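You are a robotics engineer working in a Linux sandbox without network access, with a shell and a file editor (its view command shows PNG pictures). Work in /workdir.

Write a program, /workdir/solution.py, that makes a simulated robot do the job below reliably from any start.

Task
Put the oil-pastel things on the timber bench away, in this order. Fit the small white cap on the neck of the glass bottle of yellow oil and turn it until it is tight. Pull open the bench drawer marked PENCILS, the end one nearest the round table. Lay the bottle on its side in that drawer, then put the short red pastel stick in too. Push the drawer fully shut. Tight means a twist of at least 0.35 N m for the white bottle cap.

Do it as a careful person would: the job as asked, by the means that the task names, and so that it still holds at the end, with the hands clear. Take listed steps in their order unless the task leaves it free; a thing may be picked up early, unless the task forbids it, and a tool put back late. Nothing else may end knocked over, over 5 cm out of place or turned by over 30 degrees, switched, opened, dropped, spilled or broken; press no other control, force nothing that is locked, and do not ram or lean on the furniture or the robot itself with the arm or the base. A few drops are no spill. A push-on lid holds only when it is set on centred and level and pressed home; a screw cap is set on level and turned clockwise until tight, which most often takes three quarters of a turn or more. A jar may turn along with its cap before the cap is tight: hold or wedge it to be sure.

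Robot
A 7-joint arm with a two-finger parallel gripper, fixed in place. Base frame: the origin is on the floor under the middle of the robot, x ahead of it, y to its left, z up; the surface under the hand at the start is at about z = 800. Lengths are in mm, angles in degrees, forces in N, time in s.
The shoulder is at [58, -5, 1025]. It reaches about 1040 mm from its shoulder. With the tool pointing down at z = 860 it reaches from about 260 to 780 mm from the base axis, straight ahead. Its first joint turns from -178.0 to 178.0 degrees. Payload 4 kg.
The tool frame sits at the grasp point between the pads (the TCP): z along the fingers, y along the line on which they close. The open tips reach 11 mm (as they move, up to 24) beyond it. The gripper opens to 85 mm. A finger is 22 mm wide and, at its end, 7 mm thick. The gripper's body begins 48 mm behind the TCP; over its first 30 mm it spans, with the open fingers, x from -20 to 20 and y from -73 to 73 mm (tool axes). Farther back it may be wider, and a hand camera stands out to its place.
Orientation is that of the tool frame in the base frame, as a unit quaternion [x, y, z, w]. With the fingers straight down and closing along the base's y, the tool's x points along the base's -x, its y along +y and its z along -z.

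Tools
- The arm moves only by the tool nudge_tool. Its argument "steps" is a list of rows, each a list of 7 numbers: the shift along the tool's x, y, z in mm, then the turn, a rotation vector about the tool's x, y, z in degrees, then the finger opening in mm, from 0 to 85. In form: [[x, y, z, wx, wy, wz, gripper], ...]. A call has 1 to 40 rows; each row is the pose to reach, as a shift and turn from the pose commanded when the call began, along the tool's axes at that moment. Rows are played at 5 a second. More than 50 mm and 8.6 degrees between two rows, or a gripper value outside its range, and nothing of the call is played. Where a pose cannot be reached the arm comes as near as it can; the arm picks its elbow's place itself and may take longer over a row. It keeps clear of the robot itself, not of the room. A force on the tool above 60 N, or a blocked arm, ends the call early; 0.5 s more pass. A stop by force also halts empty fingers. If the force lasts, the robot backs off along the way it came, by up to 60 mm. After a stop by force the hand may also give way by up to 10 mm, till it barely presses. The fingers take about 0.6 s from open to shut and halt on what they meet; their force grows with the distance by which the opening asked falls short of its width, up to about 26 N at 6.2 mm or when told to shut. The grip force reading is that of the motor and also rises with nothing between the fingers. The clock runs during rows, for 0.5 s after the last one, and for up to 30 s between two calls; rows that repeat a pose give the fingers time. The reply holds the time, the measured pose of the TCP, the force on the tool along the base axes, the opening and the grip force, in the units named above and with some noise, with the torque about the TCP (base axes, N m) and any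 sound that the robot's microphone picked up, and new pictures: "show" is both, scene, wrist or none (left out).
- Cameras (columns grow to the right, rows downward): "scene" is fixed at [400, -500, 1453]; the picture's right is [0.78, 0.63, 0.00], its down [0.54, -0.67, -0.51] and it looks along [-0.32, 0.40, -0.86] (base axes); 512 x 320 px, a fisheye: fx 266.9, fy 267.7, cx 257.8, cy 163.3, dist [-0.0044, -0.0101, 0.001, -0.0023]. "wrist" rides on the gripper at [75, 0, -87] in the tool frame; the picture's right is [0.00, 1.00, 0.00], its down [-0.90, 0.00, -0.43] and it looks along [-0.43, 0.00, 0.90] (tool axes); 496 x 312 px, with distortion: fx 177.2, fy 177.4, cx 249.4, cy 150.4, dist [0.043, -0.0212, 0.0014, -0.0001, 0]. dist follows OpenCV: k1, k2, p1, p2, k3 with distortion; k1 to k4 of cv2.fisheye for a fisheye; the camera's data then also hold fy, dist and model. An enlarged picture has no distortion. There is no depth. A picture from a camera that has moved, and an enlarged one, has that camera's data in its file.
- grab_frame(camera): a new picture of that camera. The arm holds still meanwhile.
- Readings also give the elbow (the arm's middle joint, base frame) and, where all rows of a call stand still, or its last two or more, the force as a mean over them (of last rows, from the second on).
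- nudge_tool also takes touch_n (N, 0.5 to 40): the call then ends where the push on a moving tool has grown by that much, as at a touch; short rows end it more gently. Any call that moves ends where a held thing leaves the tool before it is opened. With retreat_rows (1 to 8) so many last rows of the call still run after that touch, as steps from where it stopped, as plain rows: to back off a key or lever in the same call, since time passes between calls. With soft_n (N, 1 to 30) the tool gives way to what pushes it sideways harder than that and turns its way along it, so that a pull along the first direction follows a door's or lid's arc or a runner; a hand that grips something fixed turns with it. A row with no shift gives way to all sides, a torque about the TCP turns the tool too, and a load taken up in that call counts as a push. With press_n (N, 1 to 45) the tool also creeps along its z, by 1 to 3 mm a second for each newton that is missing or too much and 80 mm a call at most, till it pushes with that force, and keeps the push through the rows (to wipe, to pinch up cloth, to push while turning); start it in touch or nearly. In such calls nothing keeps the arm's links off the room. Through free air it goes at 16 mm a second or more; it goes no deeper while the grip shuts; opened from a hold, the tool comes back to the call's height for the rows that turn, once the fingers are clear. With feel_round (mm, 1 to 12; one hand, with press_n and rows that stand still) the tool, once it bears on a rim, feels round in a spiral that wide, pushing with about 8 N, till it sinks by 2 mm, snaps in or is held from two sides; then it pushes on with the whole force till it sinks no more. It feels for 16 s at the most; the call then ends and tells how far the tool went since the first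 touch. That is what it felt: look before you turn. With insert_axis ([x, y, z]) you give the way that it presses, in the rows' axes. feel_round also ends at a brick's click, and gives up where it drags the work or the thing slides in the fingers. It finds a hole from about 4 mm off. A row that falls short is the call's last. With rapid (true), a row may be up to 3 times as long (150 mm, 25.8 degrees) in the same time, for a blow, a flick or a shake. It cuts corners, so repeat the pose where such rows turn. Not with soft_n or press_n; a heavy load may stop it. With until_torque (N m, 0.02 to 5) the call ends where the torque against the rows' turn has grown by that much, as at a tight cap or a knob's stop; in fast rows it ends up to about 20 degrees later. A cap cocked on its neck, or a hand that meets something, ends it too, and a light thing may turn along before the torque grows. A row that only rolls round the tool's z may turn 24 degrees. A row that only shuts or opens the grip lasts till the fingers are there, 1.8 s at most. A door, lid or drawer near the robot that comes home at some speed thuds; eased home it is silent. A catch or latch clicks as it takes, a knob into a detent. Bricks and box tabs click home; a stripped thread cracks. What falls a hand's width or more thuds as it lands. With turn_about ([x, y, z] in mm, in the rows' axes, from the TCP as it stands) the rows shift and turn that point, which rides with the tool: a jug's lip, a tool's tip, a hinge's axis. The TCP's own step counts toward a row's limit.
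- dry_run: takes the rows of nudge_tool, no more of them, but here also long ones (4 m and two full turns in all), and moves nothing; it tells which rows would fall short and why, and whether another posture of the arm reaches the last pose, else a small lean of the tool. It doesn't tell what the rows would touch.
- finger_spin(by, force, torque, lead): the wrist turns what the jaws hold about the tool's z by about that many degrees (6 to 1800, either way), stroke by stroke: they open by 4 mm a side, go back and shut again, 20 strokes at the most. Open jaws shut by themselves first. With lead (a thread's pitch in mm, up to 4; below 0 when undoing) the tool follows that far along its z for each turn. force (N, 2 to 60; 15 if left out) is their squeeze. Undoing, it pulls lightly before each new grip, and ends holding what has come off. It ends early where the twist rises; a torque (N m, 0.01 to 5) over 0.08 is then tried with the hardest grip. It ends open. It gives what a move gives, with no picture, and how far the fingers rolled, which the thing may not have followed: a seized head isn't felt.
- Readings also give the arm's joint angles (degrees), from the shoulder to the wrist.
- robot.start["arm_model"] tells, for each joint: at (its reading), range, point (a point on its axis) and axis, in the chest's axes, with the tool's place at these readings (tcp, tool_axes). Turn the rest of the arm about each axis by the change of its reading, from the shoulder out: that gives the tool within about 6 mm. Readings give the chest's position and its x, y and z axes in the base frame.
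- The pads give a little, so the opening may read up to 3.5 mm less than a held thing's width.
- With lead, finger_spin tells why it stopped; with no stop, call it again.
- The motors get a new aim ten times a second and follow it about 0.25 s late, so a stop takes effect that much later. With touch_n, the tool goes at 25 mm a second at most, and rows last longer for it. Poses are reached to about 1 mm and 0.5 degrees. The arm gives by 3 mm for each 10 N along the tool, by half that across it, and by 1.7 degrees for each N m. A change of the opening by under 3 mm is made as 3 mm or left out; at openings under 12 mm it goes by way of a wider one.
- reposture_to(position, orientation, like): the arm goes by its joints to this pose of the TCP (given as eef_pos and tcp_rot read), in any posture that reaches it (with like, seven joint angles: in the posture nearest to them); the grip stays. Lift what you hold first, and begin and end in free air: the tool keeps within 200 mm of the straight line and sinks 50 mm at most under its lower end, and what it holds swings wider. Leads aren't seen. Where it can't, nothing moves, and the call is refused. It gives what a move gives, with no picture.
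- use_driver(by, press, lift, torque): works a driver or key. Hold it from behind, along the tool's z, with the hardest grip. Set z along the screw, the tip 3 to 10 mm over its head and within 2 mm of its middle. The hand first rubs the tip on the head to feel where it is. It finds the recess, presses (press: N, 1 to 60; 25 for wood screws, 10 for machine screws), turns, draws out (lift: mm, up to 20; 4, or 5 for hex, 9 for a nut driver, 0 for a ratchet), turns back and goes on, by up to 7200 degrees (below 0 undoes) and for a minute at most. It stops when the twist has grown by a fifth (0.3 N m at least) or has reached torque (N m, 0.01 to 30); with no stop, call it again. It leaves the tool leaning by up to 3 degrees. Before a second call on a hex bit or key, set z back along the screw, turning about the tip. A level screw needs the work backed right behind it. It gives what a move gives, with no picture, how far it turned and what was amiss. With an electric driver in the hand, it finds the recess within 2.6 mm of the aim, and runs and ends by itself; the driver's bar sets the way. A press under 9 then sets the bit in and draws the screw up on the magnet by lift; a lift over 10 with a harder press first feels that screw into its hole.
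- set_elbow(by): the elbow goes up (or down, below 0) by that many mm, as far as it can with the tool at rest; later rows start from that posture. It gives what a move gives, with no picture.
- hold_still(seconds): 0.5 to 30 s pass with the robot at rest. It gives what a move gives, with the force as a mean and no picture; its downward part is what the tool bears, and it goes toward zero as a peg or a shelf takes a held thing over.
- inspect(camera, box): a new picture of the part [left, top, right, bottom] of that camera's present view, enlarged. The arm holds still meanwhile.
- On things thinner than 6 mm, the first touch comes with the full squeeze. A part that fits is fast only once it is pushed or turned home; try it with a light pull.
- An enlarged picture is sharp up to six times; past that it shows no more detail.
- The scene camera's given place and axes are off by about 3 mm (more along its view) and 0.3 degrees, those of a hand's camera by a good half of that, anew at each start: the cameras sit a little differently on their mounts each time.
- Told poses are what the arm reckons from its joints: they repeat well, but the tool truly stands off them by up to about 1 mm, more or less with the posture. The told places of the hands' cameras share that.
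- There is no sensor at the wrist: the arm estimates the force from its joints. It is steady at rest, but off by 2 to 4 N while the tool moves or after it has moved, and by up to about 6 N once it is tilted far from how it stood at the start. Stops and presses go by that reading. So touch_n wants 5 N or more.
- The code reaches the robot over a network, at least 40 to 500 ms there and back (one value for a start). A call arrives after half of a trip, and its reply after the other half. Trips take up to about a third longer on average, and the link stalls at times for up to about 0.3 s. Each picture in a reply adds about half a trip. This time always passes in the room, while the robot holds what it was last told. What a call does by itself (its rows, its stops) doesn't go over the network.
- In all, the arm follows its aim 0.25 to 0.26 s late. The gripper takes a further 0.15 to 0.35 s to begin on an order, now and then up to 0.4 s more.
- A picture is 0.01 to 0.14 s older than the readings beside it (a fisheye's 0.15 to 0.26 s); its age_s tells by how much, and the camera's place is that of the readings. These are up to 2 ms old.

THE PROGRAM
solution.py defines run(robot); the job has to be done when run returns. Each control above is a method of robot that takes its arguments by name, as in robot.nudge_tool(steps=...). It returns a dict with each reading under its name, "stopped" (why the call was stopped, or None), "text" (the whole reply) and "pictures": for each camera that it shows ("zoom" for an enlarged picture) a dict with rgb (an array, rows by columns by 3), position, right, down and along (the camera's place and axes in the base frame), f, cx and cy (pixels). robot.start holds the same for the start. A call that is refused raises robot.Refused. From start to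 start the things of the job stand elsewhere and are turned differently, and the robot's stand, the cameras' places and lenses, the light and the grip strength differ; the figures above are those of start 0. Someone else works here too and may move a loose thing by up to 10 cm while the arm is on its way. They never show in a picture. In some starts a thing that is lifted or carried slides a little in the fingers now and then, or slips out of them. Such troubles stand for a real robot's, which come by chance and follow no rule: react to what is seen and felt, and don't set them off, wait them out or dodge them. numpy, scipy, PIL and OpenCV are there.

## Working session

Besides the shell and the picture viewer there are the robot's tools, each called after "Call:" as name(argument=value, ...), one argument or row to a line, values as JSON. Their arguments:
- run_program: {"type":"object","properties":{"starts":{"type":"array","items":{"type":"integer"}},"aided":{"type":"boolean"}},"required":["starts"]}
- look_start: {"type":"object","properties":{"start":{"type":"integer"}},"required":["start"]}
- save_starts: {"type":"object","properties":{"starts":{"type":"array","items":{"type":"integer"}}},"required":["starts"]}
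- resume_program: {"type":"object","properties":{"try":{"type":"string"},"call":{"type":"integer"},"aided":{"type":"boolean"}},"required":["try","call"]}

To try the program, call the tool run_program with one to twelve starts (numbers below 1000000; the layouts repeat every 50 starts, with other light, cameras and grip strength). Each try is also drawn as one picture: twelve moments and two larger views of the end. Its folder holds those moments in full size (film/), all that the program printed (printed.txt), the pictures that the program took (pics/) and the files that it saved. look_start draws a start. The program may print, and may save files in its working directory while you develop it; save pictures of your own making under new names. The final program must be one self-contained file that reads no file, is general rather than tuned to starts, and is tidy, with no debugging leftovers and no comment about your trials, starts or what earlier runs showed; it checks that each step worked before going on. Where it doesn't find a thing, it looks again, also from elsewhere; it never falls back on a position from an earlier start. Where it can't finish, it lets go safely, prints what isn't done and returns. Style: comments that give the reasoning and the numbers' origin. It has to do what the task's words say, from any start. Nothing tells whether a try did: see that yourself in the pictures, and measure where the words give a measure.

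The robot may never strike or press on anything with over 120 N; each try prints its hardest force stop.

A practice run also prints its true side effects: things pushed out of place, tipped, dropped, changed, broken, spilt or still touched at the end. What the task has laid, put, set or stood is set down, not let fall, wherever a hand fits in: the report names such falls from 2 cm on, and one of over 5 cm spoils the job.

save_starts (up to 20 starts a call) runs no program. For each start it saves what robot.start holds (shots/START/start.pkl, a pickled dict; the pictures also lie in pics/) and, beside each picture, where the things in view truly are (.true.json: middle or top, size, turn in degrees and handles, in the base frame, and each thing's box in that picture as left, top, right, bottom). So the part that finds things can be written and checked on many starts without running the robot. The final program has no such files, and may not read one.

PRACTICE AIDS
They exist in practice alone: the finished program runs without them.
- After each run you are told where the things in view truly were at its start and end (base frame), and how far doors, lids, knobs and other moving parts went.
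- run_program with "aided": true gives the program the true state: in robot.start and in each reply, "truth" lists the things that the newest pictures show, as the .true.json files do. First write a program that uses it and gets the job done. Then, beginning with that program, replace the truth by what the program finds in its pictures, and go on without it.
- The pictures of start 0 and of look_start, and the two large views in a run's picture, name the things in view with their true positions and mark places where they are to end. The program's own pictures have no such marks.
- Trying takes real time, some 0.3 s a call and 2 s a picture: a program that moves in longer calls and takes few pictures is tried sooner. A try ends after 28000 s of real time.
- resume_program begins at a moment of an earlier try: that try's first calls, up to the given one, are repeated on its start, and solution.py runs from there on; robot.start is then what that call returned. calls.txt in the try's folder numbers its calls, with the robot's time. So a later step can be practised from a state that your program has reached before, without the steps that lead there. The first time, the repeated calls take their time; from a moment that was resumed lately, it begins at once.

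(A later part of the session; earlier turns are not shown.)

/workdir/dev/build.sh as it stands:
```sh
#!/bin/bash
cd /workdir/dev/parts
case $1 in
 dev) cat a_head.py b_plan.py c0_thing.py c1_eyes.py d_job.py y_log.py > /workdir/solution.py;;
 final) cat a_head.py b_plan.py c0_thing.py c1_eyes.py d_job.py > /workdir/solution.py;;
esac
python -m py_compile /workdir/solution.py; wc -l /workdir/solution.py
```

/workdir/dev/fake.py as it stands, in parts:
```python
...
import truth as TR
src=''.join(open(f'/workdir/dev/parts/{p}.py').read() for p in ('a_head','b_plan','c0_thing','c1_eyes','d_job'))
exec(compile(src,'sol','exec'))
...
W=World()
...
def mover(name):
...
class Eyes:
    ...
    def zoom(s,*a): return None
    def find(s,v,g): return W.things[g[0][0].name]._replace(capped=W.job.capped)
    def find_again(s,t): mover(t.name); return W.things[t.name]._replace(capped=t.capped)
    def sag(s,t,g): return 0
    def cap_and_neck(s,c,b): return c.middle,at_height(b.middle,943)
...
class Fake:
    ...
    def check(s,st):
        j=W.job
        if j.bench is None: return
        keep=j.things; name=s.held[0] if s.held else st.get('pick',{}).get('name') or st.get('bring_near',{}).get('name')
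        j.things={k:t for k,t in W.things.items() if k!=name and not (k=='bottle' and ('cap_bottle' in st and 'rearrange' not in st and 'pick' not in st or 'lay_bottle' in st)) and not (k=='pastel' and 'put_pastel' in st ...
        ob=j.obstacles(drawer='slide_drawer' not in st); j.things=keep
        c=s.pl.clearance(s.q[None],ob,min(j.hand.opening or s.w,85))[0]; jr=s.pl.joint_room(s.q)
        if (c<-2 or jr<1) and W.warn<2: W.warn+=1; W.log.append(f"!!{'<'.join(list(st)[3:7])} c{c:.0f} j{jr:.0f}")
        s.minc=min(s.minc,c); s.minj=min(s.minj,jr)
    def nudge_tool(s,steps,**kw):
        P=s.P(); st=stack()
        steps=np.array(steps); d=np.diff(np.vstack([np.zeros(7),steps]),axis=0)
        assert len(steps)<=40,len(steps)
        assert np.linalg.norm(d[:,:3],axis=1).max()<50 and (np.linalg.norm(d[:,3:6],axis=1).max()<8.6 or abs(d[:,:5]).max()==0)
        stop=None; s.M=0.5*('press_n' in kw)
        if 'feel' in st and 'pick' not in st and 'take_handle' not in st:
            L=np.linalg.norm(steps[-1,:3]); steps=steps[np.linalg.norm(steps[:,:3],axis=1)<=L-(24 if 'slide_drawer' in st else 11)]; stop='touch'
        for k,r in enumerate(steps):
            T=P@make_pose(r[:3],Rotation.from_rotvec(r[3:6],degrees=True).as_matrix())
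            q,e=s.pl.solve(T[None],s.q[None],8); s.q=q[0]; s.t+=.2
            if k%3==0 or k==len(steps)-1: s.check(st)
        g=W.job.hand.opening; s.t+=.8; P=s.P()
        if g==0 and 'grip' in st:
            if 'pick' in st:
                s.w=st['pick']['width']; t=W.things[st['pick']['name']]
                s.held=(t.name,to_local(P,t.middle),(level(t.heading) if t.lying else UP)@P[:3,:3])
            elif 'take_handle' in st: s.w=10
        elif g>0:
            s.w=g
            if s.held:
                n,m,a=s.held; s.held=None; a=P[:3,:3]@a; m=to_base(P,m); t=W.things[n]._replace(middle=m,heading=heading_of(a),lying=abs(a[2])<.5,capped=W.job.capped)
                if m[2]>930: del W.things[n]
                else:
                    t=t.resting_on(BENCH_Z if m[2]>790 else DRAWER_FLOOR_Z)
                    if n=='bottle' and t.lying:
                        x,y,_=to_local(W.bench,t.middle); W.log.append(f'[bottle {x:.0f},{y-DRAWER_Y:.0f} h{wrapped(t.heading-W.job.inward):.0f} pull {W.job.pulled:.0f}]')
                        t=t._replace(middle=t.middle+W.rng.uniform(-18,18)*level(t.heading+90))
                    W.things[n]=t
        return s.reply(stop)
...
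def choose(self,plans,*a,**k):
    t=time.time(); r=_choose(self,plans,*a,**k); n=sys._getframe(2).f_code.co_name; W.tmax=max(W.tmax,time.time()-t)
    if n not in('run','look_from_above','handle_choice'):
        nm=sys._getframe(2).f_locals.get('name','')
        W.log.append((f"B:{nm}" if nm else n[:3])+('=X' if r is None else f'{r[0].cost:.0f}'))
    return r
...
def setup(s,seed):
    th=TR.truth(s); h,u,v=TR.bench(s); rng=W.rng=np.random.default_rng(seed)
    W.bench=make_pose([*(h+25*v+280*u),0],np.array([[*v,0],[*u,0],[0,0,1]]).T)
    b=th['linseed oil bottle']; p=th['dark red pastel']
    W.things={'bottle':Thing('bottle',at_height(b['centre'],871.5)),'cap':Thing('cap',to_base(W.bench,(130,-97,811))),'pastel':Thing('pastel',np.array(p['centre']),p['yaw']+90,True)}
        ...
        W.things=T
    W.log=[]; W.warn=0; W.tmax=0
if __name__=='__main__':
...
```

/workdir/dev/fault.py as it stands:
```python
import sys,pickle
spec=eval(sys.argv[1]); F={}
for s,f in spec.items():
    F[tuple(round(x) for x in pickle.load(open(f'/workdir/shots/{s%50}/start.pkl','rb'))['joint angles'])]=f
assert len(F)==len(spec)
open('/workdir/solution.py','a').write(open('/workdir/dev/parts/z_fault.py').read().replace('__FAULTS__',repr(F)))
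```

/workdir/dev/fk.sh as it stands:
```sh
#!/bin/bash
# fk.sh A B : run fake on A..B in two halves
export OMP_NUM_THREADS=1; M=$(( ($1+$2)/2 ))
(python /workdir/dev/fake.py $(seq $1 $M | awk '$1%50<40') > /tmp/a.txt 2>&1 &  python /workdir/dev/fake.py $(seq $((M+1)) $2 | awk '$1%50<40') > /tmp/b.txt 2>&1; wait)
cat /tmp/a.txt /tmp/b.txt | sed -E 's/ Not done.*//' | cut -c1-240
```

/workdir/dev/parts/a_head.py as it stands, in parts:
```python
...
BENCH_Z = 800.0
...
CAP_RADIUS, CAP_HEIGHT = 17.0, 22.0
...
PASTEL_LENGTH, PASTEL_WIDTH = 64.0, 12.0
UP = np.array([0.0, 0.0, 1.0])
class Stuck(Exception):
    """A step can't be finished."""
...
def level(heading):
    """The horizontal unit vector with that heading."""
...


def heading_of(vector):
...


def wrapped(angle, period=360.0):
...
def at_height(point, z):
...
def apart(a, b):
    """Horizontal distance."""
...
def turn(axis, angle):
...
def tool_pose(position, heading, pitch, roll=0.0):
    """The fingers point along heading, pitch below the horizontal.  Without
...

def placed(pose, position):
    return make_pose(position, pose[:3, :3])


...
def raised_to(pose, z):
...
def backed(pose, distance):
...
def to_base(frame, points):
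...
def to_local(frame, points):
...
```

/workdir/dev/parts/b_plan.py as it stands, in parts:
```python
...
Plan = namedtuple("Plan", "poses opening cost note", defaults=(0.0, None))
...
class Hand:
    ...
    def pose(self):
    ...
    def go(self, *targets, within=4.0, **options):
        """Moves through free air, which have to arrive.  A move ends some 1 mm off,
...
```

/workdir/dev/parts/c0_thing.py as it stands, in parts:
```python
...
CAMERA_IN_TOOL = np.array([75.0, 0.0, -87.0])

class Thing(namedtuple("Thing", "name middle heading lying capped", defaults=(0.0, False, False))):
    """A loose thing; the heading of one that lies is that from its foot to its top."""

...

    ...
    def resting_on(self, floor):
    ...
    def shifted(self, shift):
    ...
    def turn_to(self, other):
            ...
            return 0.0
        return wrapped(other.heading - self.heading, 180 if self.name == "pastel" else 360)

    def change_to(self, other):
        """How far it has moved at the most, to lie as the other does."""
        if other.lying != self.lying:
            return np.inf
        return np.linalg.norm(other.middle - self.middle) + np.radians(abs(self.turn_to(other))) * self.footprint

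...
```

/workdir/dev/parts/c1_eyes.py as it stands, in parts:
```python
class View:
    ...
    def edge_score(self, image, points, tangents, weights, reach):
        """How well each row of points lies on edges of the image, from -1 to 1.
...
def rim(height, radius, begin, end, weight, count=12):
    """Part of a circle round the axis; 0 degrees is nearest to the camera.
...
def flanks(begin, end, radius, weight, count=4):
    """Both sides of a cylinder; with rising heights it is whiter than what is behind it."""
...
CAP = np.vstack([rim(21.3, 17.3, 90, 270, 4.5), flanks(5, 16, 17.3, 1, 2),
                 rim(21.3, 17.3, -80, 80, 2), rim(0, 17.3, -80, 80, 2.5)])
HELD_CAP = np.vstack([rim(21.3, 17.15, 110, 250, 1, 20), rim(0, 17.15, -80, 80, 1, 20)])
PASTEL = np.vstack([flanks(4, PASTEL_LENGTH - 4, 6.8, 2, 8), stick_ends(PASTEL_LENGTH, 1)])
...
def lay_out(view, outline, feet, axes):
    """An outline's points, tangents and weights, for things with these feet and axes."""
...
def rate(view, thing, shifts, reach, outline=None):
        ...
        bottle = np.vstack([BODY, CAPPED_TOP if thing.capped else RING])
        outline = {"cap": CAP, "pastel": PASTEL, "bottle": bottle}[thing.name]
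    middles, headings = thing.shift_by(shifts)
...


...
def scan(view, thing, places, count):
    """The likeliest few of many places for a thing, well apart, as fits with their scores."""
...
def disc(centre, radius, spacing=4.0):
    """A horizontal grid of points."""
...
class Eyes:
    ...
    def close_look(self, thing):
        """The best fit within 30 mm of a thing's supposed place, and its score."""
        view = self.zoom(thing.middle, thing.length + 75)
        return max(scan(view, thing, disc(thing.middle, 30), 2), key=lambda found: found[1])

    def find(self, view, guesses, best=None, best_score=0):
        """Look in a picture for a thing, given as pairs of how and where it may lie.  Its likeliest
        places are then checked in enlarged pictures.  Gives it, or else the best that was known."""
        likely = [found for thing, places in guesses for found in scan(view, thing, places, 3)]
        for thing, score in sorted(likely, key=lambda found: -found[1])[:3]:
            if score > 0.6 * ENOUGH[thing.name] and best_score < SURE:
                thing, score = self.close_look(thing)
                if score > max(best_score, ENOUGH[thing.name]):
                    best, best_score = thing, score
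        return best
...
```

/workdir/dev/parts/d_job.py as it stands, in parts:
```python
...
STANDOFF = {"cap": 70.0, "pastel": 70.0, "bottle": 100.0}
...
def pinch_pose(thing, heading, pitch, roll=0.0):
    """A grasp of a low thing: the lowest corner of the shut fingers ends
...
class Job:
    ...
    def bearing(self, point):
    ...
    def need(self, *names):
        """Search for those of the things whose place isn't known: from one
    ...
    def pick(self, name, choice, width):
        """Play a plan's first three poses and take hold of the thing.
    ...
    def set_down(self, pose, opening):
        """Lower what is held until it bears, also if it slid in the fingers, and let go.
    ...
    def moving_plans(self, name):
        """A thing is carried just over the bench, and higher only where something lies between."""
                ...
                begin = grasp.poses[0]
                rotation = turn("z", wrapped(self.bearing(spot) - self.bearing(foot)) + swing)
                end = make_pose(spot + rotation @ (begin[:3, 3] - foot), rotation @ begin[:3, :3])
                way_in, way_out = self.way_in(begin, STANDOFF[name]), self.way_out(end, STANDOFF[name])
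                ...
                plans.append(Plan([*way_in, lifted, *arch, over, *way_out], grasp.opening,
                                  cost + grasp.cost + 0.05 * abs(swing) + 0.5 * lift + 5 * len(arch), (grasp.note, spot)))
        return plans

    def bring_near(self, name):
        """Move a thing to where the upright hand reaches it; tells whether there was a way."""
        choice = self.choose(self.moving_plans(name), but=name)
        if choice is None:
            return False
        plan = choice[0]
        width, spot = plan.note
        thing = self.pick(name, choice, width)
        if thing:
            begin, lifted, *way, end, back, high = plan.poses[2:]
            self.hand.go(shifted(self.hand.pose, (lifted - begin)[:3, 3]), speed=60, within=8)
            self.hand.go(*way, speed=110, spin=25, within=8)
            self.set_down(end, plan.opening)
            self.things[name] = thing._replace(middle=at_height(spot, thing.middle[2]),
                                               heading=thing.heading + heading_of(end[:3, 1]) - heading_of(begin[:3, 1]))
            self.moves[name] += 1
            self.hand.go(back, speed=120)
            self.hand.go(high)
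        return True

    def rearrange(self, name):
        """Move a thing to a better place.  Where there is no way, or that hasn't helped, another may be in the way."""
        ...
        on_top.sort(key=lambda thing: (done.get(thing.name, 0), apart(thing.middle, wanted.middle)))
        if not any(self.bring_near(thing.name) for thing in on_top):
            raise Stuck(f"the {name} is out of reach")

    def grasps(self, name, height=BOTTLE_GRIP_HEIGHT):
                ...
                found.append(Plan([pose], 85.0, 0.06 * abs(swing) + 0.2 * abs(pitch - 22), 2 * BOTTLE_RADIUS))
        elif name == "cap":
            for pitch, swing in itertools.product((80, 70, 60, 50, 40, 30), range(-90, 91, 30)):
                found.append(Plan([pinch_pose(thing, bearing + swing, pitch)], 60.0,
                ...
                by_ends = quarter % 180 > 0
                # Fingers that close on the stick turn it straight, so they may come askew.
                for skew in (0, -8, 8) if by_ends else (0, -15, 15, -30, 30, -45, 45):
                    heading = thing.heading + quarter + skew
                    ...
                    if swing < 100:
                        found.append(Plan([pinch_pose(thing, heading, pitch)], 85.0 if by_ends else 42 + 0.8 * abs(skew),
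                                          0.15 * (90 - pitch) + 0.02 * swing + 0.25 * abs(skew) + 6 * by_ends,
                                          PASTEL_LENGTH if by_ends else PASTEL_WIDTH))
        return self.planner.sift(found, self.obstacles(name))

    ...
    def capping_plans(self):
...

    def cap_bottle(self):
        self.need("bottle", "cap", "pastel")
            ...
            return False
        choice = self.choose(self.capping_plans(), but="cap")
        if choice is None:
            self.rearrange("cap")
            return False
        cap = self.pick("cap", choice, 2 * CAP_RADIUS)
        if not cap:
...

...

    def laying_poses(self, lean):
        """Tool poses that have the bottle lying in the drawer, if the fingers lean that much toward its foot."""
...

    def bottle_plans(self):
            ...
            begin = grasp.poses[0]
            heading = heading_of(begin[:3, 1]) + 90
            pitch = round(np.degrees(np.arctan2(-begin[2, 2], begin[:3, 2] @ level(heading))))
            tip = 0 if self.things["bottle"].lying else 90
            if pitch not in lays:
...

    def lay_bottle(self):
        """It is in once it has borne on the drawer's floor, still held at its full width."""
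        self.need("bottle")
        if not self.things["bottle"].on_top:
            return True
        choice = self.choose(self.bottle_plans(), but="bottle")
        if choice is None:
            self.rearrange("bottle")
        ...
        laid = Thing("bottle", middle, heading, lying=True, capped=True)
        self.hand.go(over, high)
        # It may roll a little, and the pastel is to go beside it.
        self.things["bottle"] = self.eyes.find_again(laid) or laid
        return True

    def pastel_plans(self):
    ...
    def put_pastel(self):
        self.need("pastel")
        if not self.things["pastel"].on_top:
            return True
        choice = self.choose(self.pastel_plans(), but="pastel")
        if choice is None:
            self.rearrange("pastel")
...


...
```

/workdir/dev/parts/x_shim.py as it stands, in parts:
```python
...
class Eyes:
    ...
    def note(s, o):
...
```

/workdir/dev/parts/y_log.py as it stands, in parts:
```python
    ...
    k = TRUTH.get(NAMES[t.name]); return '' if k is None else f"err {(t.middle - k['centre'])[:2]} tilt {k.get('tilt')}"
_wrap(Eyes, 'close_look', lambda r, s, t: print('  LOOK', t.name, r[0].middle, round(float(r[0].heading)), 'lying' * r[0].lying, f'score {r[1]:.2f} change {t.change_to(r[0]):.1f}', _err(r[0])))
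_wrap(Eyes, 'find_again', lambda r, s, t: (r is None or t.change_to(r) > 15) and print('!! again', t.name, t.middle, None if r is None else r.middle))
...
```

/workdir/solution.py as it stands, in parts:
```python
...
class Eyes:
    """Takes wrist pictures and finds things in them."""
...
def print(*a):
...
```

```bash
cd /workdir; python - <<'E'
def sub(f,a,b):
    s=open(f).read(); assert s.count(a)==1,(f,a,s.count(a)); open(f,'w').write(s.replace(a,b))
P='dev/parts/'
T=P+'c0_thing.py'; E=P+'c1_eyes.py'; J=P+'d_job.py'
sub(T,'''"name middle heading lying capped", defaults=(0.0, False, False))):''','''"name middle heading lying capped inverted", defaults=(0.0, False, False, False))):''')
sub(T,'''180 if self.name == "pastel" else 360)''','''360 if self.name == "bottle" else 180)''')
sub(T,'''        if other.lying != self.lying:
''','''        if (other.lying, other.inverted) != (self.lying, self.inverted):
''')
sub(E,'''HELD_CAP = ''','''# Of a cap on its side, the end that faces the camera counts as its top.
LYING_CAP = np.vstack([rim(21.3, 17.3, 90, 270, 4), flanks(4, 18, 17.3, 3, 3), rim(0, 17.3, -80, 80, 3)])
CAP_HOLLOW = rim(21.5, 13.9, 180, -165, 1, 24)
HELD_CAP = ''')
sub(E,'''{"cap": CAP, "pastel"''','''{"cap": LYING_CAP if thing.lying else CAP, "pastel"''')
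sub(E,'''        """The best fit within 30 mm of a thing's supposed place, and its score."""
        view = self.zoom(thing.middle, thing.length + 75)
        return max(scan(view, thing, disc(thing.middle, 30), 2), key=lambda found: found[1])
''','''        """The best fit within 30 mm of a thing's supposed place, and its score."""
        view = self.zoom(thing.middle, thing.length + 75)
        places = disc(thing.middle, 30)
        if thing.name != "cap":
            return max(scan(view, thing, places, 2), key=lambda found: found[1])
        # A cap that fell may be on its side or its back.  From afar, one that stands looks much like one that lies.
        states = [Thing("cap", thing.middle, lying=lying).resting_on(BENCH_Z) for lying in (False, True)]
        cap, score = max((found for state in states for found in scan(view, state, places, 2)),
                         key=lambda found: found[1] - 0.07 * found[0].lying)
        # The edge of its dark hollow scores 0.7; its plain top, under 0.2.
        hollow = view.edge_score(view.bright, *lay_out(view, CAP_HOLLOW, at_height(cap.middle, cap.floor)[None], UP), 1.5)
        return cap._replace(inverted=not cap.lying and hollow[0] > 0.35), score
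''')
# --- job
sub(J,'''                rotation = turn("z", wrapped(self.bearing(spot) - self.bearing(foot)) + swing)
''','''                change = wrapped(self.bearing(spot) - self.bearing(foot)) + swing
                rotation = turn("z", change)
                moved = thing._replace(middle=at_height(spot, thing.middle[2]), heading=thing.heading + change)
''')
sub(J,'''(grasp.note, spot)))''','''(grasp.note, moved)))''')
sub(J,'''    def bring_near(self, name):
        """Move a thing to where the upright hand reaches it; tells whether there was a way."""
        choice = self.choose(self.moving_plans(name), but=name)
        if choice is None:
            return False
        plan = choice[0]
        width, spot = plan.note
        thing = self.pick(name, choice, width)
        if thing:
            begin, lifted, *way, end, back, high = plan.poses[2:]
            self.hand.go(shifted(self.hand.pose, (lifted - begin)[:3, 3]), speed=60, within=8)
            self.hand.go(*way, speed=110, spin=25, within=8)
            self.set_down(end, plan.opening)
            self.things[name] = thing._replace(middle=at_height(spot, thing.middle[2]),
                                               heading=thing.heading + heading_of(end[:3, 1]) - heading_of(begin[:3, 1]))
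            self.moves[name] += 1
            self.hand.go(back, speed=120)
            self.hand.go(high)
        return True
''','''    def move_on_bench(self, choice):
        """Play a plan whose note holds a thing's width and the thing as it is to end; tells whether it was taken."""
        plan = choice[0]
        width, moved = plan.note
        if not self.pick(moved.name, choice, width):
            return False
        begin, lifted, *way, end, back, high = plan.poses[2:]
        self.hand.go(shifted(self.hand.pose, (lifted - begin)[:3, 3]), speed=60, within=8)
        self.hand.go(*way, speed=110, spin=25, within=8)
        self.set_down(end, plan.opening)
        self.things[moved.name] = moved
        self.hand.go(back, speed=120)
        self.hand.go(high)
        return True
''')
sub(J,'''        if not any(self.bring_near(thing.name) for thing in on_top):
            raise Stuck(f"the {name} is out of reach")
''','''        for thing in on_top:
            choice = self.choose(self.moving_plans(thing.name), but=thing.name)
            if choice:
                self.moves[thing.name] += self.move_on_bench(choice)
                return
        raise Stuck(f"the {name} is out of reach")
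''')
sub(J,'''        elif name == "cap":
            for pitch''','''        elif not thing.lying:
            for pitch''')
sub(J,'''                # Fingers that close on the stick turn it straight, so they may come askew.
''','''                width = thing.length if by_ends else 2 * thing.radius
                # Fingers that close on a lying thing turn it straight, so they may come askew.
''')
sub(J,'''                        found.append(Plan([pinch_pose(thing, heading, pitch)], 85.0 if by_ends else 42 + 0.8 * abs(skew),
                                          0.15 * (90 - pitch) + 0.02 * swing + 0.25 * abs(skew) + 6 * by_ends,
                                          PASTEL_LENGTH if by_ends else PASTEL_WIDTH))
''','''                        cost = 0.15 * (90 - pitch) + 0.02 * swing + 0.25 * abs(skew) + 6 * by_ends
                        opening = min(85.0, width + 30 + 0.8 * abs(skew))
                        found.append(Plan([pinch_pose(thing, heading, pitch)], opening, cost, width))
''')
sub(J,'''    def cap_bottle(self):''','''    def righting_plans(self):
        """Quarter turns of a fallen cap, about the line on which the fingers close.  One lays an
        inverted cap on its side; one that comes from the side of its top then stands it up."""
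        cap = self.things["cap"]

        def holding(z, heading, pitch):
            """With the cap at their very tips, the fingers clear the bench before and after the turn."""
            return backed(tool_pose(at_height(cap.middle, z), heading, pitch), 20)
        if cap.lying:
            ways = [(cap.heading + side, change, cost + 0.03 * abs(change))
                    for side, cost in ((180, 0), (0, 40)) for change in range(-180, 181, 30)]
        else:
            ways = [(heading, 0, 0) for heading in range(0, 360, 10)]
        plans = []
        for (heading, change, cost), pitch in itertools.product(ways, (35, 45)):
            turned = Thing("cap", cap.middle, heading + change + 180, not cap.lying).resting_on(BENCH_Z)
            tipping = [holding(BENCH_Z + 38, heading + part * change, pitch + part * 90) for part in np.linspace(0, 1, 4)]
            way_in = self.way_in(holding(cap.middle[2], heading, pitch), STANDOFF["cap"])
            way_out = self.way_out(holding(turned.middle[2], heading + change, pitch + 90), STANDOFF["cap"])
            plans.append(Plan(way_in + tipping + way_out, 60.0, cost, (2 * CAP_RADIUS, turned)))
        return plans

    def cap_bottle(self):''')
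sub(J,'''        choice = self.choose(self.capping_plans(), but="cap")
        if choice is None:
            self.rearrange("cap")
            return False
''','''        fallen = self.things["cap"].lying or self.things["cap"].inverted
        choice = self.choose(self.righting_plans() if fallen else self.capping_plans(), but="cap")
        if choice is None:
            self.rearrange("cap")
            return False
        if fallen:
            self.move_on_bench(choice)
            return False
''')
sub(J,'''        self.need("bottle")
        if not self.things["bottle"].on_top:
            return True
        choice = self.choose(self.bottle_plans(), but="bottle")
''','''        self.need("bottle")
        choice = self.choose(self.bottle_plans(), but="bottle")
        if self.stays_where_it_fell("bottle", choice):
            return True
''')
sub(J,'''        self.need("pastel")
        if not self.things["pastel"].on_top:
            return True
        choice = self.choose(self.pastel_plans(), but="pastel")
''','''        self.need("pastel")
        choice = self.choose(self.pastel_plans(), but="pastel")
        if self.stays_where_it_fell("pastel", choice):
            return True
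''')
sub(J,'''        self.hand.go(over, high)
        return seen
''','''        self.hand.go(over, high)
        self.setbacks += not seen
        return seen
''')
sub(J,'''    def laying_poses(self, lean):''','''    def stays_where_it_fell(self, name, choice):
        """What has slipped into the drawer is taken again and put in its place, unless the hand can't get at it."""
        return not self.things[name].on_top and (choice is None or self.setbacks > 2)

    def laying_poses(self, lean):''')
sub(P+'y_log.py',"""'lying' * r[0].lying,""","""'lying' * r[0].lying + 'INVERTED' * bool(r[0].inverted),""")
# --- fake
F='dev/fake.py'
sub(F,"""if 'feel' in st and 'pick' not in st and 'take_handle' not in st:""","""if 'feel' in st and 'pick' not in st and 'take_handle' not in st and not ('lay_bottle' in st and 'set_down' not in st and 'rearrange' not in st):""")
sub(F,"""(24 if 'slide_drawer' in st else 11)""","""(24 if 'slide_drawer' in st else 44 if 'set_down' in st else 11)""")
sub(F,"""or st.get('bring_near',{}).get('name')""","""or getattr(st.get('move_on_bench',{}).get('moved'),'name',None)""")
sub(F,"""(level(t.heading) if t.lying else UP)@P[:3,:3])""","""(level(t.heading) if t.lying else -UP if t.inverted else UP)@P[:3,:3])""")
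sub(F,"""lying=abs(a[2])<.5,capped=W.job.capped)""","""lying=abs(a[2])<.5,capped=W.job.capped,inverted=a[2]<-.5)""")
sub(F,"""        nm=sys._getframe(2).f_locals.get('name','')
""","""        nm=sys._getframe(2).f_locals['thing'].name if n=='rearrange' else ''
        if n=='cap_bottle' and sys._getframe(2).f_locals['fallen']: n='LY' if W.job.things['cap'].lying else 'INV'
""")
sub(F,"""    W.log=[]; W.warn=0""","""    if seed>=1000:
        while True:
            c=Thing('cap',to_base(W.bench,(130,-97,811))+rng.uniform(0,150)*level(rng.uniform(0,360)),rng.uniform(0,360),seed%3>0,False,seed%3==0).resting_on(800); x,y,_=to_local(W.bench,c.middle)
            if x>20 and y<-20 and all(apart(c.middle,W.things[n].middle)>60 for n in ('bottle','pastel')): break
        W.things['cap']=c; W.move=None
    W.log=[]; W.warn=0""")
sub(F,"""    def find(s,v,g): return W.things[g[0][0].name]._replace(capped=W.job.capped)
    def find_again(s,t): mover(t.name); return W.things[t.name]._replace(capped=t.capped)
""","""    def seen(s,n):
        t=W.things[n]._replace(capped=W.job.capped)
        if n=='cap' and t.lying and level(t.heading)@(to_base(s.hand.pose,CAMERA_IN_TOOL)-t.middle)<0: t=t._replace(heading=t.heading+180)
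        return t
    def find(s,v,g): return s.seen(g[0][0].name)
    def find_again(s,t): mover(t.name); return s.seen(t.name)
""")
E
dev/build.sh dev; dev/fk.sh 0 11; dev/fk.sh 1000 1029 | sed -E 's/ (lay|\[bottle).*//'
```

```text
1655 /workdir/solution.py
0 t279 cpu10/2 c13 j11 B:bottle14 cap=X B:cap14 cap1 lay7 [bottle -131,37 h-0 pull 280] put4
1 t288 cpu11/2 c20 j14 B:bottle12 cap=X B:cap13 cap1 lay8 [bottle -166,-50 h30 pull 300] put12
2 t313 cpu13/2 c17 j16 B:bottle15 cap=X B:cap13 cap1 lay7 [bottle -145,50 h-30 pull 300] put=X B:pastel19 put2
3 t255 cpu10/2 c17 j16 B:bottle22 cap0 lay7 [bottle -145,-50 h30 pull 300] put6
4 t287 cpu12/2 c17 j16 B:bottle13 cap=X B:cap33 cap1 lay7 [bottle -145,-50 h30 pull 300] put10
5 t298 cpu11/2 c13 j16 B:bottle14 cap=X B:cap49 cap0 lay7 [bottle -145,50 h-30 pull 300] put3
6 t284 cpu11/2 c17 j13 B:bottle15 cap=X B:cap20 cap0 lay8 [bottle -145,-50 h30 pull 300] put3
7 t284 cpu10/2 c14 j16 B:bottle16 cap=X B:cap20 cap1 lay7 [bottle -145,50 h-30 pull 300] put1
8 t267 cpu8/2 c17 j18 B:bottle15 cap0 lay9 [bottle -111,-50 h150 pull 270] put7
9 t308 cpu14/2 c17 j18 B:bottle14 cap=X B:cap19 cap1 lay7 [bottle -145,50 h-30 pull 300] put=X B:pastel19 put1
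10 t258 cpu9/2 c17 j17 B:bottle16 cap0 lay7 [bottle -145,-50 h30 pull 300] put10
11 t286 cpu11/2 c4 j10 B:bottle15 cap=X B:cap15 cap0 lay8 [bottle -132,-50 h30 pull 280] put2
1000 t322 cpu10/2 c13 j11 B:bottle14 LY4 cap=X B:cap14 cap0
1001 t334 cpu12/2 c17 j14 B:bottle16 LY=X B:cap18 LY1 cap0
1002 t591 cpu26/2 c15 j14 INV=X B:cap12 INV=X B:bottle10 INV=X B:pastel21 INV=X B:cap16 INV=X B:bottle15 INV=X B:pastel11 INV=X B:cap15 INV=X B:bottle13 INV=X B:pastel12 INV=X B:cap51 INV0 LY0 cap1
Stopped: the cap is out of reach.
1003 t228 cpu8/2 c9 j11 B:bottle23 LY44 cap0 INV=X B:cap19 INV=X B:pastel=X B:cap21 INV=X B:pastel=X B:bottle=X B:cap62 INV=X B:pastel32 INV=X B:bottle24 INV=X B:pastel=X B:bottle=X B:cap=X
1004 t297 cpu12/2 c12 j16 LY=X B:cap38 LY3 cap1
Stopped: a step kept going wrong.
1005 t422 cpu20/2 c10 j19 B:bottle15 INV=X B:cap18 INV=X B:pastel15 INV=X B:cap25 INV=X B:bottle14 INV=X B:pastel14 INV=X B:cap26 INV=X B:bottle22 INV=X B:pastel23 INV=X B:cap18 INV=X B:pastel19 INV=X B:bottle=X B:cap18 INV=X B:bottle39 INV
1006 t322 cpu12/2 c19 j14 B:bottle12 LY=X B:cap34 LY2 cap0
1007 t315 cpu11/2 c14 j16 B:bottle17 LY=X B:cap16 LY4 cap0
Stopped: a step kept going wrong.
1008 t461 cpu18/2 c23 j23 B:bottle15 INV=X B:cap10 INV=X B:pastel37 INV=X B:cap20 INV=X B:bottle16 INV=X B:pastel17 INV=X B:cap15 INV=X B:pastel22 INV=X B:bottle32 INV=X B:cap15 INV=X B:pastel40 INV=X B:bottle17 INV=X B:cap46 INV=X B:bottle
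1009 t488 cpu20/2 c17 j12 B:bottle13 LY3 cap0 INV=X B:cap35 INV=X B:pastel25 INV=X B:cap46 INV=X B:bottle13 INV0 LY2 cap1
Stopped: a step kept going wrong.
1010 t457 cpu20/2 c19 j15 B:bottle15 LY44 cap2 INV=X B:cap12 INV=X B:pastel50 INV=X B:cap23 INV=X B:pastel36 INV=X B:bottle18 INV=X B:cap19 INV=X B:pastel64 INV=X B:bottle21 INV=X B:cap=X B:bottle24 INV=X B:cap=X B:pastel53 INV=X B:cap56 IN
1011 t400 cpu14/2 c4 j10 B:bottle12 INV=X B:cap12 INV=X B:pastel12 INV=X B:cap12 INV0 LY1 cap0
1012 t323 cpu13/2 c17 j14 B:bottle14 LY3 cap0
Stopped: a step kept going wrong.
1013 t454 cpu23/2 c18 j17 LY=X B:cap25 LY3 cap2 INV=X B:pastel32 INV=X B:bottle17 INV=X B:cap27 INV=X B:pastel29 INV=X B:bottle16 INV=X B:cap20 INV=X B:bottle20 INV=X B:pastel57 INV=X B:cap56 INV=X B:bottle=X B:pastel=X B:cap55 INV=X B:past
Stopped: the cap is out of reach.
1014 t429 cpu17/2 c18 j18 B:bottle14 INV=X B:cap13 INV=X B:pastel43 INV=X B:cap14 INV=X B:bottle=X B:pastel66 INV=X B:bottle=X B:cap60 INV=X B:bottle14 INV=X B:bottle=X B:pastel27 INV=X B:bottle=X B:cap59 INV=X B:bottle18 INV=X B:pastel26 I
1015 t300 cpu10/2 c17 j18 B:bottle14 LY43 cap2
1016 t494 cpu15/1 c10 j16 B:bottle12 LY=X B:cap18 LY=X B:pastel17 LY=X B:cap16 LY=X B:bottle19 LY=X B:pastel13 LY=X B:cap29 LY=X B:bottle39 LY1 cap0
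1017 t494 cpu18/2 c14 j8 B:bottle38 INV=X B:cap25 INV=X B:pastel15 INV=X B:cap59 INV=X B:bottle19 INV=X B:pastel18 INV=X B:cap18 INV0 LY1 cap1
1018 t331 cpu12/2 c17 j15 B:bottle20 LY43 cap2
1019 t536 cpu21/2 c14 j12 B:bottle15 LY5 cap2 INV=X B:cap10 INV=X B:pastel22 INV=X B:cap19 INV=X B:pastel12 INV=X B:bottle17 INV=X B:cap33 INV=X B:bottle18 INV0 LY0 cap0
Stopped: a step kept going wrong.
1020 t430 cpu18/1 c12 j8 INV=X B:cap13 INV=X B:bottle12 INV=X B:pastel11 INV=X B:cap16 INV=X B:bottle16 INV=X B:pastel13 INV=X B:cap17 INV=X B:bottle13 INV=X B:pastel11 INV=X B:cap28 INV=X B:bottle22 INV=X B:pastel20 INV=X B:cap12 INV0 LY0
1021 t303 cpu9/2 c13 j9 B:bottle16 LY43 cap2
Stopped: the cap is out of reach.
1022 t353 cpu15/2 c21 j18 B:bottle14 LY42 cap0 INV=X B:cap14 INV=X B:pastel39 INV=X B:cap25 INV=X B:bottle17 INV=X B:pastel16 INV=X B:cap22 INV=X B:pastel32 INV=X B:bottle20 INV=X B:cap37 INV=X B:pastel20 INV=X B:bottle=X B:cap=X B:pastel=X
1023 t398 cpu13/2 c9 j5 B:bottle16 INV=X B:cap11 INV=X B:pastel20 INV=X B:cap12 INV0 LY1 cap2
1024 t289 cpu10/2 c5 j10 LY=X B:cap17 LY45 cap0
Stopped: the cap is out of reach.
1025 t459 cpu12/2 c6 j13 B:bottle22 LY=X B:cap23 LY=X B:pastel32 LY=X B:cap19 LY42 cap2 INV=X B:bottle=X B:pastel68 INV=X B:bottle=X B:cap64 INV=X B:bottle35 INV=X B:pastel=X B:bottle45 INV=X B:pastel=X B:cap61 INV=X B:pastel66 INV=X B:bott
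1026 t568 cpu24/2 c19 j12 B:bottle13 INV=X B:cap14 INV=X B:pastel17 INV=X B:cap18 INV=X B:pastel12 INV=X B:bottle12 INV=X B:cap29 INV=X B:bottle12 INV=X B:pastel16 INV=X B:cap17 INV0 LY0 cap0
1027 t462 cpu19/2 c15 j9 B:bottle12 LY=X B:cap47 LY3 cap0 INV=X B:pastel14 INV=X B:cap10 INV0 LY0 cap1
1028 t297 cpu11/2 c18 j13 B:bottle14 LY3 cap0
1029 t367 cpu13/2 c20 j12 B:bottle15 INV=X B:cap13 INV0 LY0 cap0
```

```bash
cd /workdir; python - <<'E'
J='dev/parts/d_job.py'; s=open(J).read()
a=s.index('    def righting_plans'); b=s.index('    def cap_bottle')
s=s[:a]+'''    def righting_plans(self):
        """Ways to tip a fallen cap away from the hand, by 75 degrees; it topples the rest of a quarter
        turn.  That lays an inverted cap on its side, and the same once more stands it up."""
        cap = self.things["cap"]
        if cap.lying:
            ways = [(cap.heading + 180, 0), (cap.heading, 40)]
        else:
            ways = [(self.bearing(cap.middle) + swing, 0.1 * abs(swing)) for swing in range(-105, 106, 15)]
        plans = []
        for (heading, cost), pitch in itertools.product(ways, (30, 40, 50)):
            grasp = pinch_pose(cap, heading, pitch)
            end = tool_pose(grasp[:3, 3] + 10 * UP, heading, pitch + 75)
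            tipped = Thing("cap", to_base(end, to_local(grasp, cap.middle)), heading + 180, not cap.lying)
            poses = (self.way_in(grasp, STANDOFF["cap"]) + [shifted(grasp, 25 * UP), shifted(end, 15 * UP)]
                     + self.way_out(end, 40))
            plans.append(Plan(poses, 60.0, cost, (2 * CAP_RADIUS, tipped.resting_on(BENCH_Z))))
        return plans

'''+s[b:]
open(J,'w').write(s)
E
dev/build.sh dev; dev/fk.sh 1000 1039 | sed -E 's/ (lay|\[bottle).*//'
```

```text
1651 /workdir/solution.py
1000 t444 cpu19/2 c13 j6 B:bottle14 LY=X B:cap15 LY=X B:pastel12 LY=X B:cap23 LY=X B:pastel16 LY=X B:bottle11 LY=X B:cap16 LY0 cap0
1001 t321 cpu10/2 c17 j14 B:bottle16 LY=X B:cap18 LY0 cap0
1002 t320 cpu11/2 c17 j16 INV8 LY0 cap0
1003 t390 cpu14/2 c14 j9 B:bottle23 LY40 cap0 INV4 LY0 cap2
1004 t290 cpu11/2 c12 j8 LY=X B:cap38 LY0 cap1
1005 t341 cpu10/2 c13 j16 B:bottle15 INV=X B:cap18 INV8 LY0 cap2
1006 t316 cpu12/2 c17 j12 B:bottle12 LY=X B:cap34 LY0 cap1
1007 t448 cpu19/2 c14 j6 B:bottle17 LY=X B:cap16 LY=X B:pastel11 LY=X B:cap20 LY=X B:bottle12 LY=X B:pastel11 LY=X B:cap54 LY0 cap1
1008 t351 cpu9/1 c17 j9 B:bottle15 INV3 LY0 cap1
1009 t442 cpu18/2 c17 j8 B:bottle13 LY=X B:cap41 LY=X B:pastel25 LY=X B:cap46 LY0 cap0 INV6 LY0 cap0
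1010 t404 cpu15/2 c5 j6 B:bottle15 LY=X B:cap13 LY40 cap2 INV4 LY0 cap0
1011 t347 cpu10/2 c4 j10 B:bottle12 INV=X B:cap12 INV6 LY0 cap2
Stopped: a step kept going wrong.
1012 t471 cpu20/2 c23 j17 B:bottle14 LY=X B:cap14 LY=X B:pastel41 LY=X B:cap29 LY=X B:bottle17 LY=X B:pastel25 LY=X B:cap65 LY=X B:bottle17 LY=X B:pastel57 LY=X B:cap58 LY=X B:bottle=X B:pastel61 LY=X B:bottle20 LY=X B:cap31 LY=X B:bottle34
1013 t422 cpu13/2 c7 j10 LY=X B:cap25 LY=X B:pastel35 LY=X B:bottle20 LY=X B:cap26 LY0 cap2 INV8 LY0 cap0
1014 t340 cpu10/2 c7 j11 B:bottle14 INV6 LY0 cap1
1015 t291 cpu9/2 c17 j18 B:bottle14 LY40 cap2
1016 t489 cpu14/1 c10 j15 B:bottle12 LY=X B:cap18 LY=X B:pastel17 LY=X B:cap16 LY=X B:bottle19 LY=X B:pastel13 LY=X B:cap29 LY=X B:bottle39 LY0 cap0
1017 t339 cpu10/2 c17 j10 B:bottle38 INV=X B:cap25 INV8 LY0 cap2
1018 t318 cpu11/2 c17 j10 B:bottle20 LY40 cap0
1019 t349 cpu11/2 c17 j7 B:bottle15 LY0 cap1 INV4 LY0 cap0
1020 t309 cpu9/2 c16 j14 INV=X B:cap13 INV8 LY0 cap2
1021 t292 cpu8/2 c13 j9 B:bottle16 LY40 cap2
1022 t353 cpu11/2 c17 j13 B:bottle14 LY40 cap1 INV8 LY0 cap0
1023 t347 cpu8/2 c9 j11 B:bottle16 INV=X B:cap11 INV8 LY0 cap2
1024 t392 cpu14/2 c9 j10 LY=X B:cap17 LY=X B:bottle11 LY=X B:pastel14 LY=X B:cap21 LY=X B:bottle18 LY40 cap0
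1025 t439 cpu15/2 c8 j9 B:bottle22 LY=X B:cap23 LY=X B:pastel32 LY=X B:cap19 LY40 cap2 INV4 LY0 cap2
Stopped: a step kept going wrong.
1026 t383 cpu11/2 c24 j10 B:bottle13 INV=X B:cap14 INV9 LY40 cap0 INV9 LY40 cap0 INV9 LY40 cap0 INV9 LY40 cap0 INV9
1027 t397 cpu14/2 c17 j12 B:bottle12 LY=X B:cap47 LY0 cap0 INV4 LY0 cap0
1028 t334 cpu12/2 c17 j8 B:bottle14 LY=X B:cap46 LY0 cap1
Stopped: a step kept going wrong.
1029 t396 cpu10/2 c24 j10 B:bottle15 INV9 LY40 cap0 INV9 LY40 cap0 INV9 LY40 cap0 INV9 LY40 cap0 INV9 LY40
1030 t347 cpu12/2 c17 j8 LY=X B:cap19 LY0 cap2 INV9 LY0 cap1
1031 t346 cpu13/2 c17 j11 B:bottle25 LY=X B:cap12 LY0 cap1
1032 t333 cpu12/2 c17 j15 INV=X B:cap17 INV8 LY0 cap2
1033 t289 cpu9/2 c17 j13 B:bottle17 LY0 cap0
1034 t366 cpu14/2 c17 j5 B:bottle34 LY=X B:cap20 LY=X B:pastel=X B:cap21 LY40 cap1
1035 t614 cpu19/2 c8 j6 B:bottle16 INV=X B:cap16 INV=X B:pastel28 INV=X B:cap24 INV0 LY=X B:cap22 LY=X B:bottle13 LY=X B:pastel15 LY=X B:bottle14 LY=X B:pastel13 LY=X B:cap55 LY0 cap2
1036 t474 cpu19/2 c19 j14 B:bottle16 LY=X B:cap15 LY=X B:pastel12 LY=X B:cap16 LY=X B:bottle13 LY=X B:pastel11 LY=X B:cap49 LY0 cap0
1037 t554 cpu24/2 c17 j16 B:bottle25 LY=X B:cap18 LY=X B:pastel10 LY=X B:cap18 LY=X B:pastel11 LY=X B:bottle11 LY=X B:cap49 LY=X B:bottle21 LY=X B:pastel12 LY=X B:cap41 LY0 cap0
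1038 t356 cpu12/2 c17 j14 B:bottle26 INV=X B:cap29 INV8 LY0 cap0
Stopped: the cap is out of reach.
1039 t369 cpu14/2 c5 j17 B:bottle18 LY=X B:cap13 LY=X B:pastel44 LY=X B:cap20 LY=X B:pastel29 LY=X B:bottle25 LY=X B:cap27 LY=X B:pastel28 LY=X B:bottle23 LY=X B:cap=X B:bottle=X B:pastel57 LY=X B:cap29 LY=X B:bottle22 LY=X B:cap=X B:bottle
```

```bash
cd /workdir; python - <<'E'
J='dev/parts/d_job.py'; s=open(J).read()
a=s.index('    def righting_plans'); b=s.index('    def cap_bottle')
s=s[:a]+'''    def righting_plans(self):
        """Ways to move a fallen cap and tip it away from the hand, by 75 degrees; it topples the rest of a
        quarter turn.  That lays an inverted cap on its side, and the same once more stands it up."""
        cap = self.things["cap"]
        plans = []
        for plan in self.moving_plans("cap"):
            *way, over, end, _, _ = plan.poses
            grasp, (width, moved) = way[2], plan.note
            heading, pitch = heading_and_pitch(end)
            if width == 2 * CAP_RADIUS and pitch < 55:
                end = tool_pose(end[:3, 3] + 10 * UP, heading, pitch + 75)
                tipped = Thing("cap", to_base(end, to_local(grasp, cap.middle)), heading + 180, not cap.lying)
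                # A lying cap is to be met from the side of its top, so that had best face the robot.
                cost = (40 * (grasp[:3, 2] @ level(cap.heading) > 0) if cap.lying
                        else 0.15 * abs(wrapped(heading - self.bearing(moved.middle))))
                poses = [*way, raised_to(end, over[2, 3] + 10), *self.way_out(end, 40)]
                plans.append(Plan(poses, plan.opening, plan.cost + cost, (width, tipped.resting_on(BENCH_Z))))
        return plans

'''+s[b:]
old='''            heading = heading_of(begin[:3, 1]) + 90
            pitch = round(np.degrees(np.arctan2(-begin[2, 2], begin[:3, 2] @ level(heading))))
'''
assert old in s
s=s.replace(old,'''            heading, pitch = heading_and_pitch(begin)
''')
open(J,'w').write(s)
H='dev/parts/a_head.py'; s=open(H).read()
s=s.replace('''def placed(pose, position):''','''def heading_and_pitch(pose):
    """Of a tool pose without roll; the pitch in whole degrees."""
    heading = heading_of(pose[:3, 1]) + 90
    return heading, round(np.degrees(np.arctan2(-pose[2, 2], pose[:3, 2] @ level(heading))))


def placed(pose, position):''')
open(H,'w').write(s)
E
dev/build.sh dev; dev/fk.sh 1000 1039 | sed -E 's/ (lay|\[bottle).*//'
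```

```text
1657 /workdir/solution.py
1000 t292 cpu12/2 c13 j11 B:bottle14 LY32 cap0
1001 t298 cpu12/2 c17 j14 B:bottle16 LY19 cap0
1002 t315 cpu16/2 c21 j16 INV37 LY25 cap2
1003 t381 cpu17/2 c17 j7 B:bottle23 LY69 cap0 INV26 LY35 cap0
1004 t264 cpu11/2 c24 j16 LY34 cap1
1005 t385 cpu21/2 c13 j16 B:bottle15 INV38 LY69 cap2 INV40 LY30 cap2
1006 t287 cpu12/2 c19 j14 B:bottle12 LY40 cap0
1007 t279 cpu11/2 c12 j13 B:bottle17 LY24 cap1
1008 t352 cpu11/1 c11 j7 B:bottle15 INV18 LY23 cap0
1009 t372 cpu19/2 c15 j12 B:bottle13 LY42 cap1 INV68 LY29 cap0
1010 t377 cpu20/2 c9 j13 B:bottle15 LY71 cap2 INV34 LY30 cap0
Stopped: a step kept going wrong.
1011 t400 cpu23/2 c24 j9 B:bottle12 INV33 LY58 cap0 INV31 LY58 cap0 INV31 LY58 cap0 INV31 LY58 cap0 INV31 LY58
1012 t320 cpu15/2 c15 j11 B:bottle14 LY22 cap1
1013 t316 cpu13/2 c7 j14 LY25 cap2 INV35 LY32 cap0
1014 t340 cpu14/2 c7 j7 B:bottle14 INV21 LY32 cap0
1015 t352 cpu17/2 c7 j11 B:bottle14 LY26 cap0 INV22 LY28 cap0
1016 t292 cpu10/2 c17 j15 B:bottle12 LY24 cap0
1017 t395 cpu20/2 c15 j10 B:bottle38 INV45 LY74 cap0 INV45 LY35 cap0
1018 t317 cpu12/2 c17 j15 B:bottle20 LY63 cap0
1019 t343 cpu15/2 c15 j7 B:bottle15 LY19 cap1 INV28 LY17 cap0
1020 t285 cpu14/2 c16 j14 INV34 LY23 cap2
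1021 t291 cpu11/2 c13 j9 B:bottle16 LY66 cap0
1022 t295 cpu12/2 c5 j18 B:bottle14 LY32 cap1
1023 t319 cpu9/2 c9 j11 B:bottle16 INV27 LY22 cap2
1024 t260 cpu12/3 c5 j10 LY65 cap2
1025 t292 cpu10/2 c17 j13 B:bottle22 LY28 cap0
1026 t326 cpu14/3 c17 j14 B:bottle13 INV35 LY24 cap0
1027 t373 cpu17/3 c17 j9 B:bottle12 LY58 cap0 INV25 LY19 cap1
1028 t309 cpu14/2 c18 j12 B:bottle14 LY56 cap0
1029 t331 cpu14/2 c24 j13 B:bottle15 INV34 LY18 cap0
1030 t320 cpu16/2 c6 j9 LY31 cap1 INV22 LY21 cap1
1031 t319 cpu15/3 c18 j12 B:bottle25 LY18 cap0
1032 t306 cpu16/2 c11 j7 INV23 LY22 cap1
1033 t291 cpu13/2 c21 j15 B:bottle17 LY20 cap0
1034 t318 cpu15/2 c15 j11 B:bottle34 LY67 cap0
1035 t462 cpu21/2 c8 j6 B:bottle16 INV39 LY73 cap0 INV37 LY36 cap1
1036 t284 cpu14/3 c17 j14 B:bottle16 LY20 cap0
1037 t302 cpu13/2 c24 j14 B:bottle25 LY21 cap0
1038 t323 cpu15/2 c17 j14 B:bottle26 INV42 LY36 cap0
1039 t309 cpu14/2 c15 j12 B:bottle18 LY28 cap1
```

```bash
cd /workdir; python - <<'E'
J='dev/parts/d_job.py'; s=open(J).read()
old='''            self.move_on_bench(choice)
            return False
'''
assert s.count(old)==1
s=s.replace(old,'''            self.move_on_bench(choice)
            self.setbacks += 1
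            return False
''')
open(J,'w').write(s)
open('dev/parts/z_fault.py','a').write('''_close = Eyes.close_look
def close_look(s, thing):
    t, q = _close(s, thing)
    if t.name == 'cap' and not t.lying and any(f[0] == 'flip' and f[1] for f in s.hand.robot.faults): t = t._replace(inverted=True)
    return t, q
Eyes.close_look = close_look
_mob = Job.move_on_bench
def move_on_bench(s, choice):
    r = _mob(s, choice); moved = choice[0].note[1]
    if moved.name == 'cap': print('!! cap moved', r, moved.lying, s.hand.robot.n)
    for f in s.hand.robot.faults:
        if r and f[0] == 'flip' and moved.name == 'cap' and moved.lying:
            f[1] = 0
            if f[2]: s.things.pop('cap'); f[2] = 0
    return r
Job.move_on_bench = move_on_bench
''')
E
dev/build.sh dev; dev/fk.sh 1050 1089 | sed -E 's/ (lay|\[bottle).*//' | grep -E 'Stop|!!|INV.*INV|X'; dev/fk.sh 1011 1012| sed -E 's/ (lay|\[bottle).*//'; python dev/fault.py "{11:[('none',)], 18:[('flip',1,0)], 19:[('flip',1,1)], 20:[('flip',1,1)], 21:[('flip',1,1)], 13:[('drop','go<lay_bottle',4,0.5,8)], 12:[('drop','go<lay_bottle',3,0.6,2),('drop','go<put_pastel',3,0.3,5)]}"; python -m py_compile solution.py
```

```text
1658 /workdir/solution.py
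1058 t344 cpu15/2 c7 j12 LY=X B:cap17 LY=X B:bottle13 LY24 cap3
1060 t288 cpu10/2 c15 j10 LY=X B:cap13 LY25 cap2
1071 t467 cpu20/2 c13 j7 B:bottle14 INV35 LY62 cap4 INV35 LY62 cap4 INV20 LY36 cap0
1074 t458 cpu21/2 c9 j10 B:bottle15 INV34 LY59 cap0 INV32 LY62 cap5 INV34 LY25 cap1
Stopped: the cap is out of reach.
1075 t126 cpu5/1 c23 j16 B:bottle=X B:pastel24 B:bottle=X B:cap16 B:bottle=X B:cap=X B:pastel21 B:bottle31 LY=X B:cap=X B:bottle=X B:pastel=X
1083 t393 cpu19/2 c17 j15 B:bottle16 INV39 LY66 cap2 INV41 LY32 cap6
1084 t338 cpu13/2 c15 j11 LY=X B:cap35 LY=X B:bottle=X B:pastel27 LY=X B:bottle25 LY78 cap0
1086 t390 cpu21/2 c19 j14 B:bottle12 INV35 LY63 cap3 INV39 LY26 cap3
1011 t383 cpu16/2 c4 j10 B:bottle12 INV33 LY58 cap3 INV31 LY31 cap0
1012 t321 cpu13/2 c15 j11 B:bottle14 LY22 cap2
```

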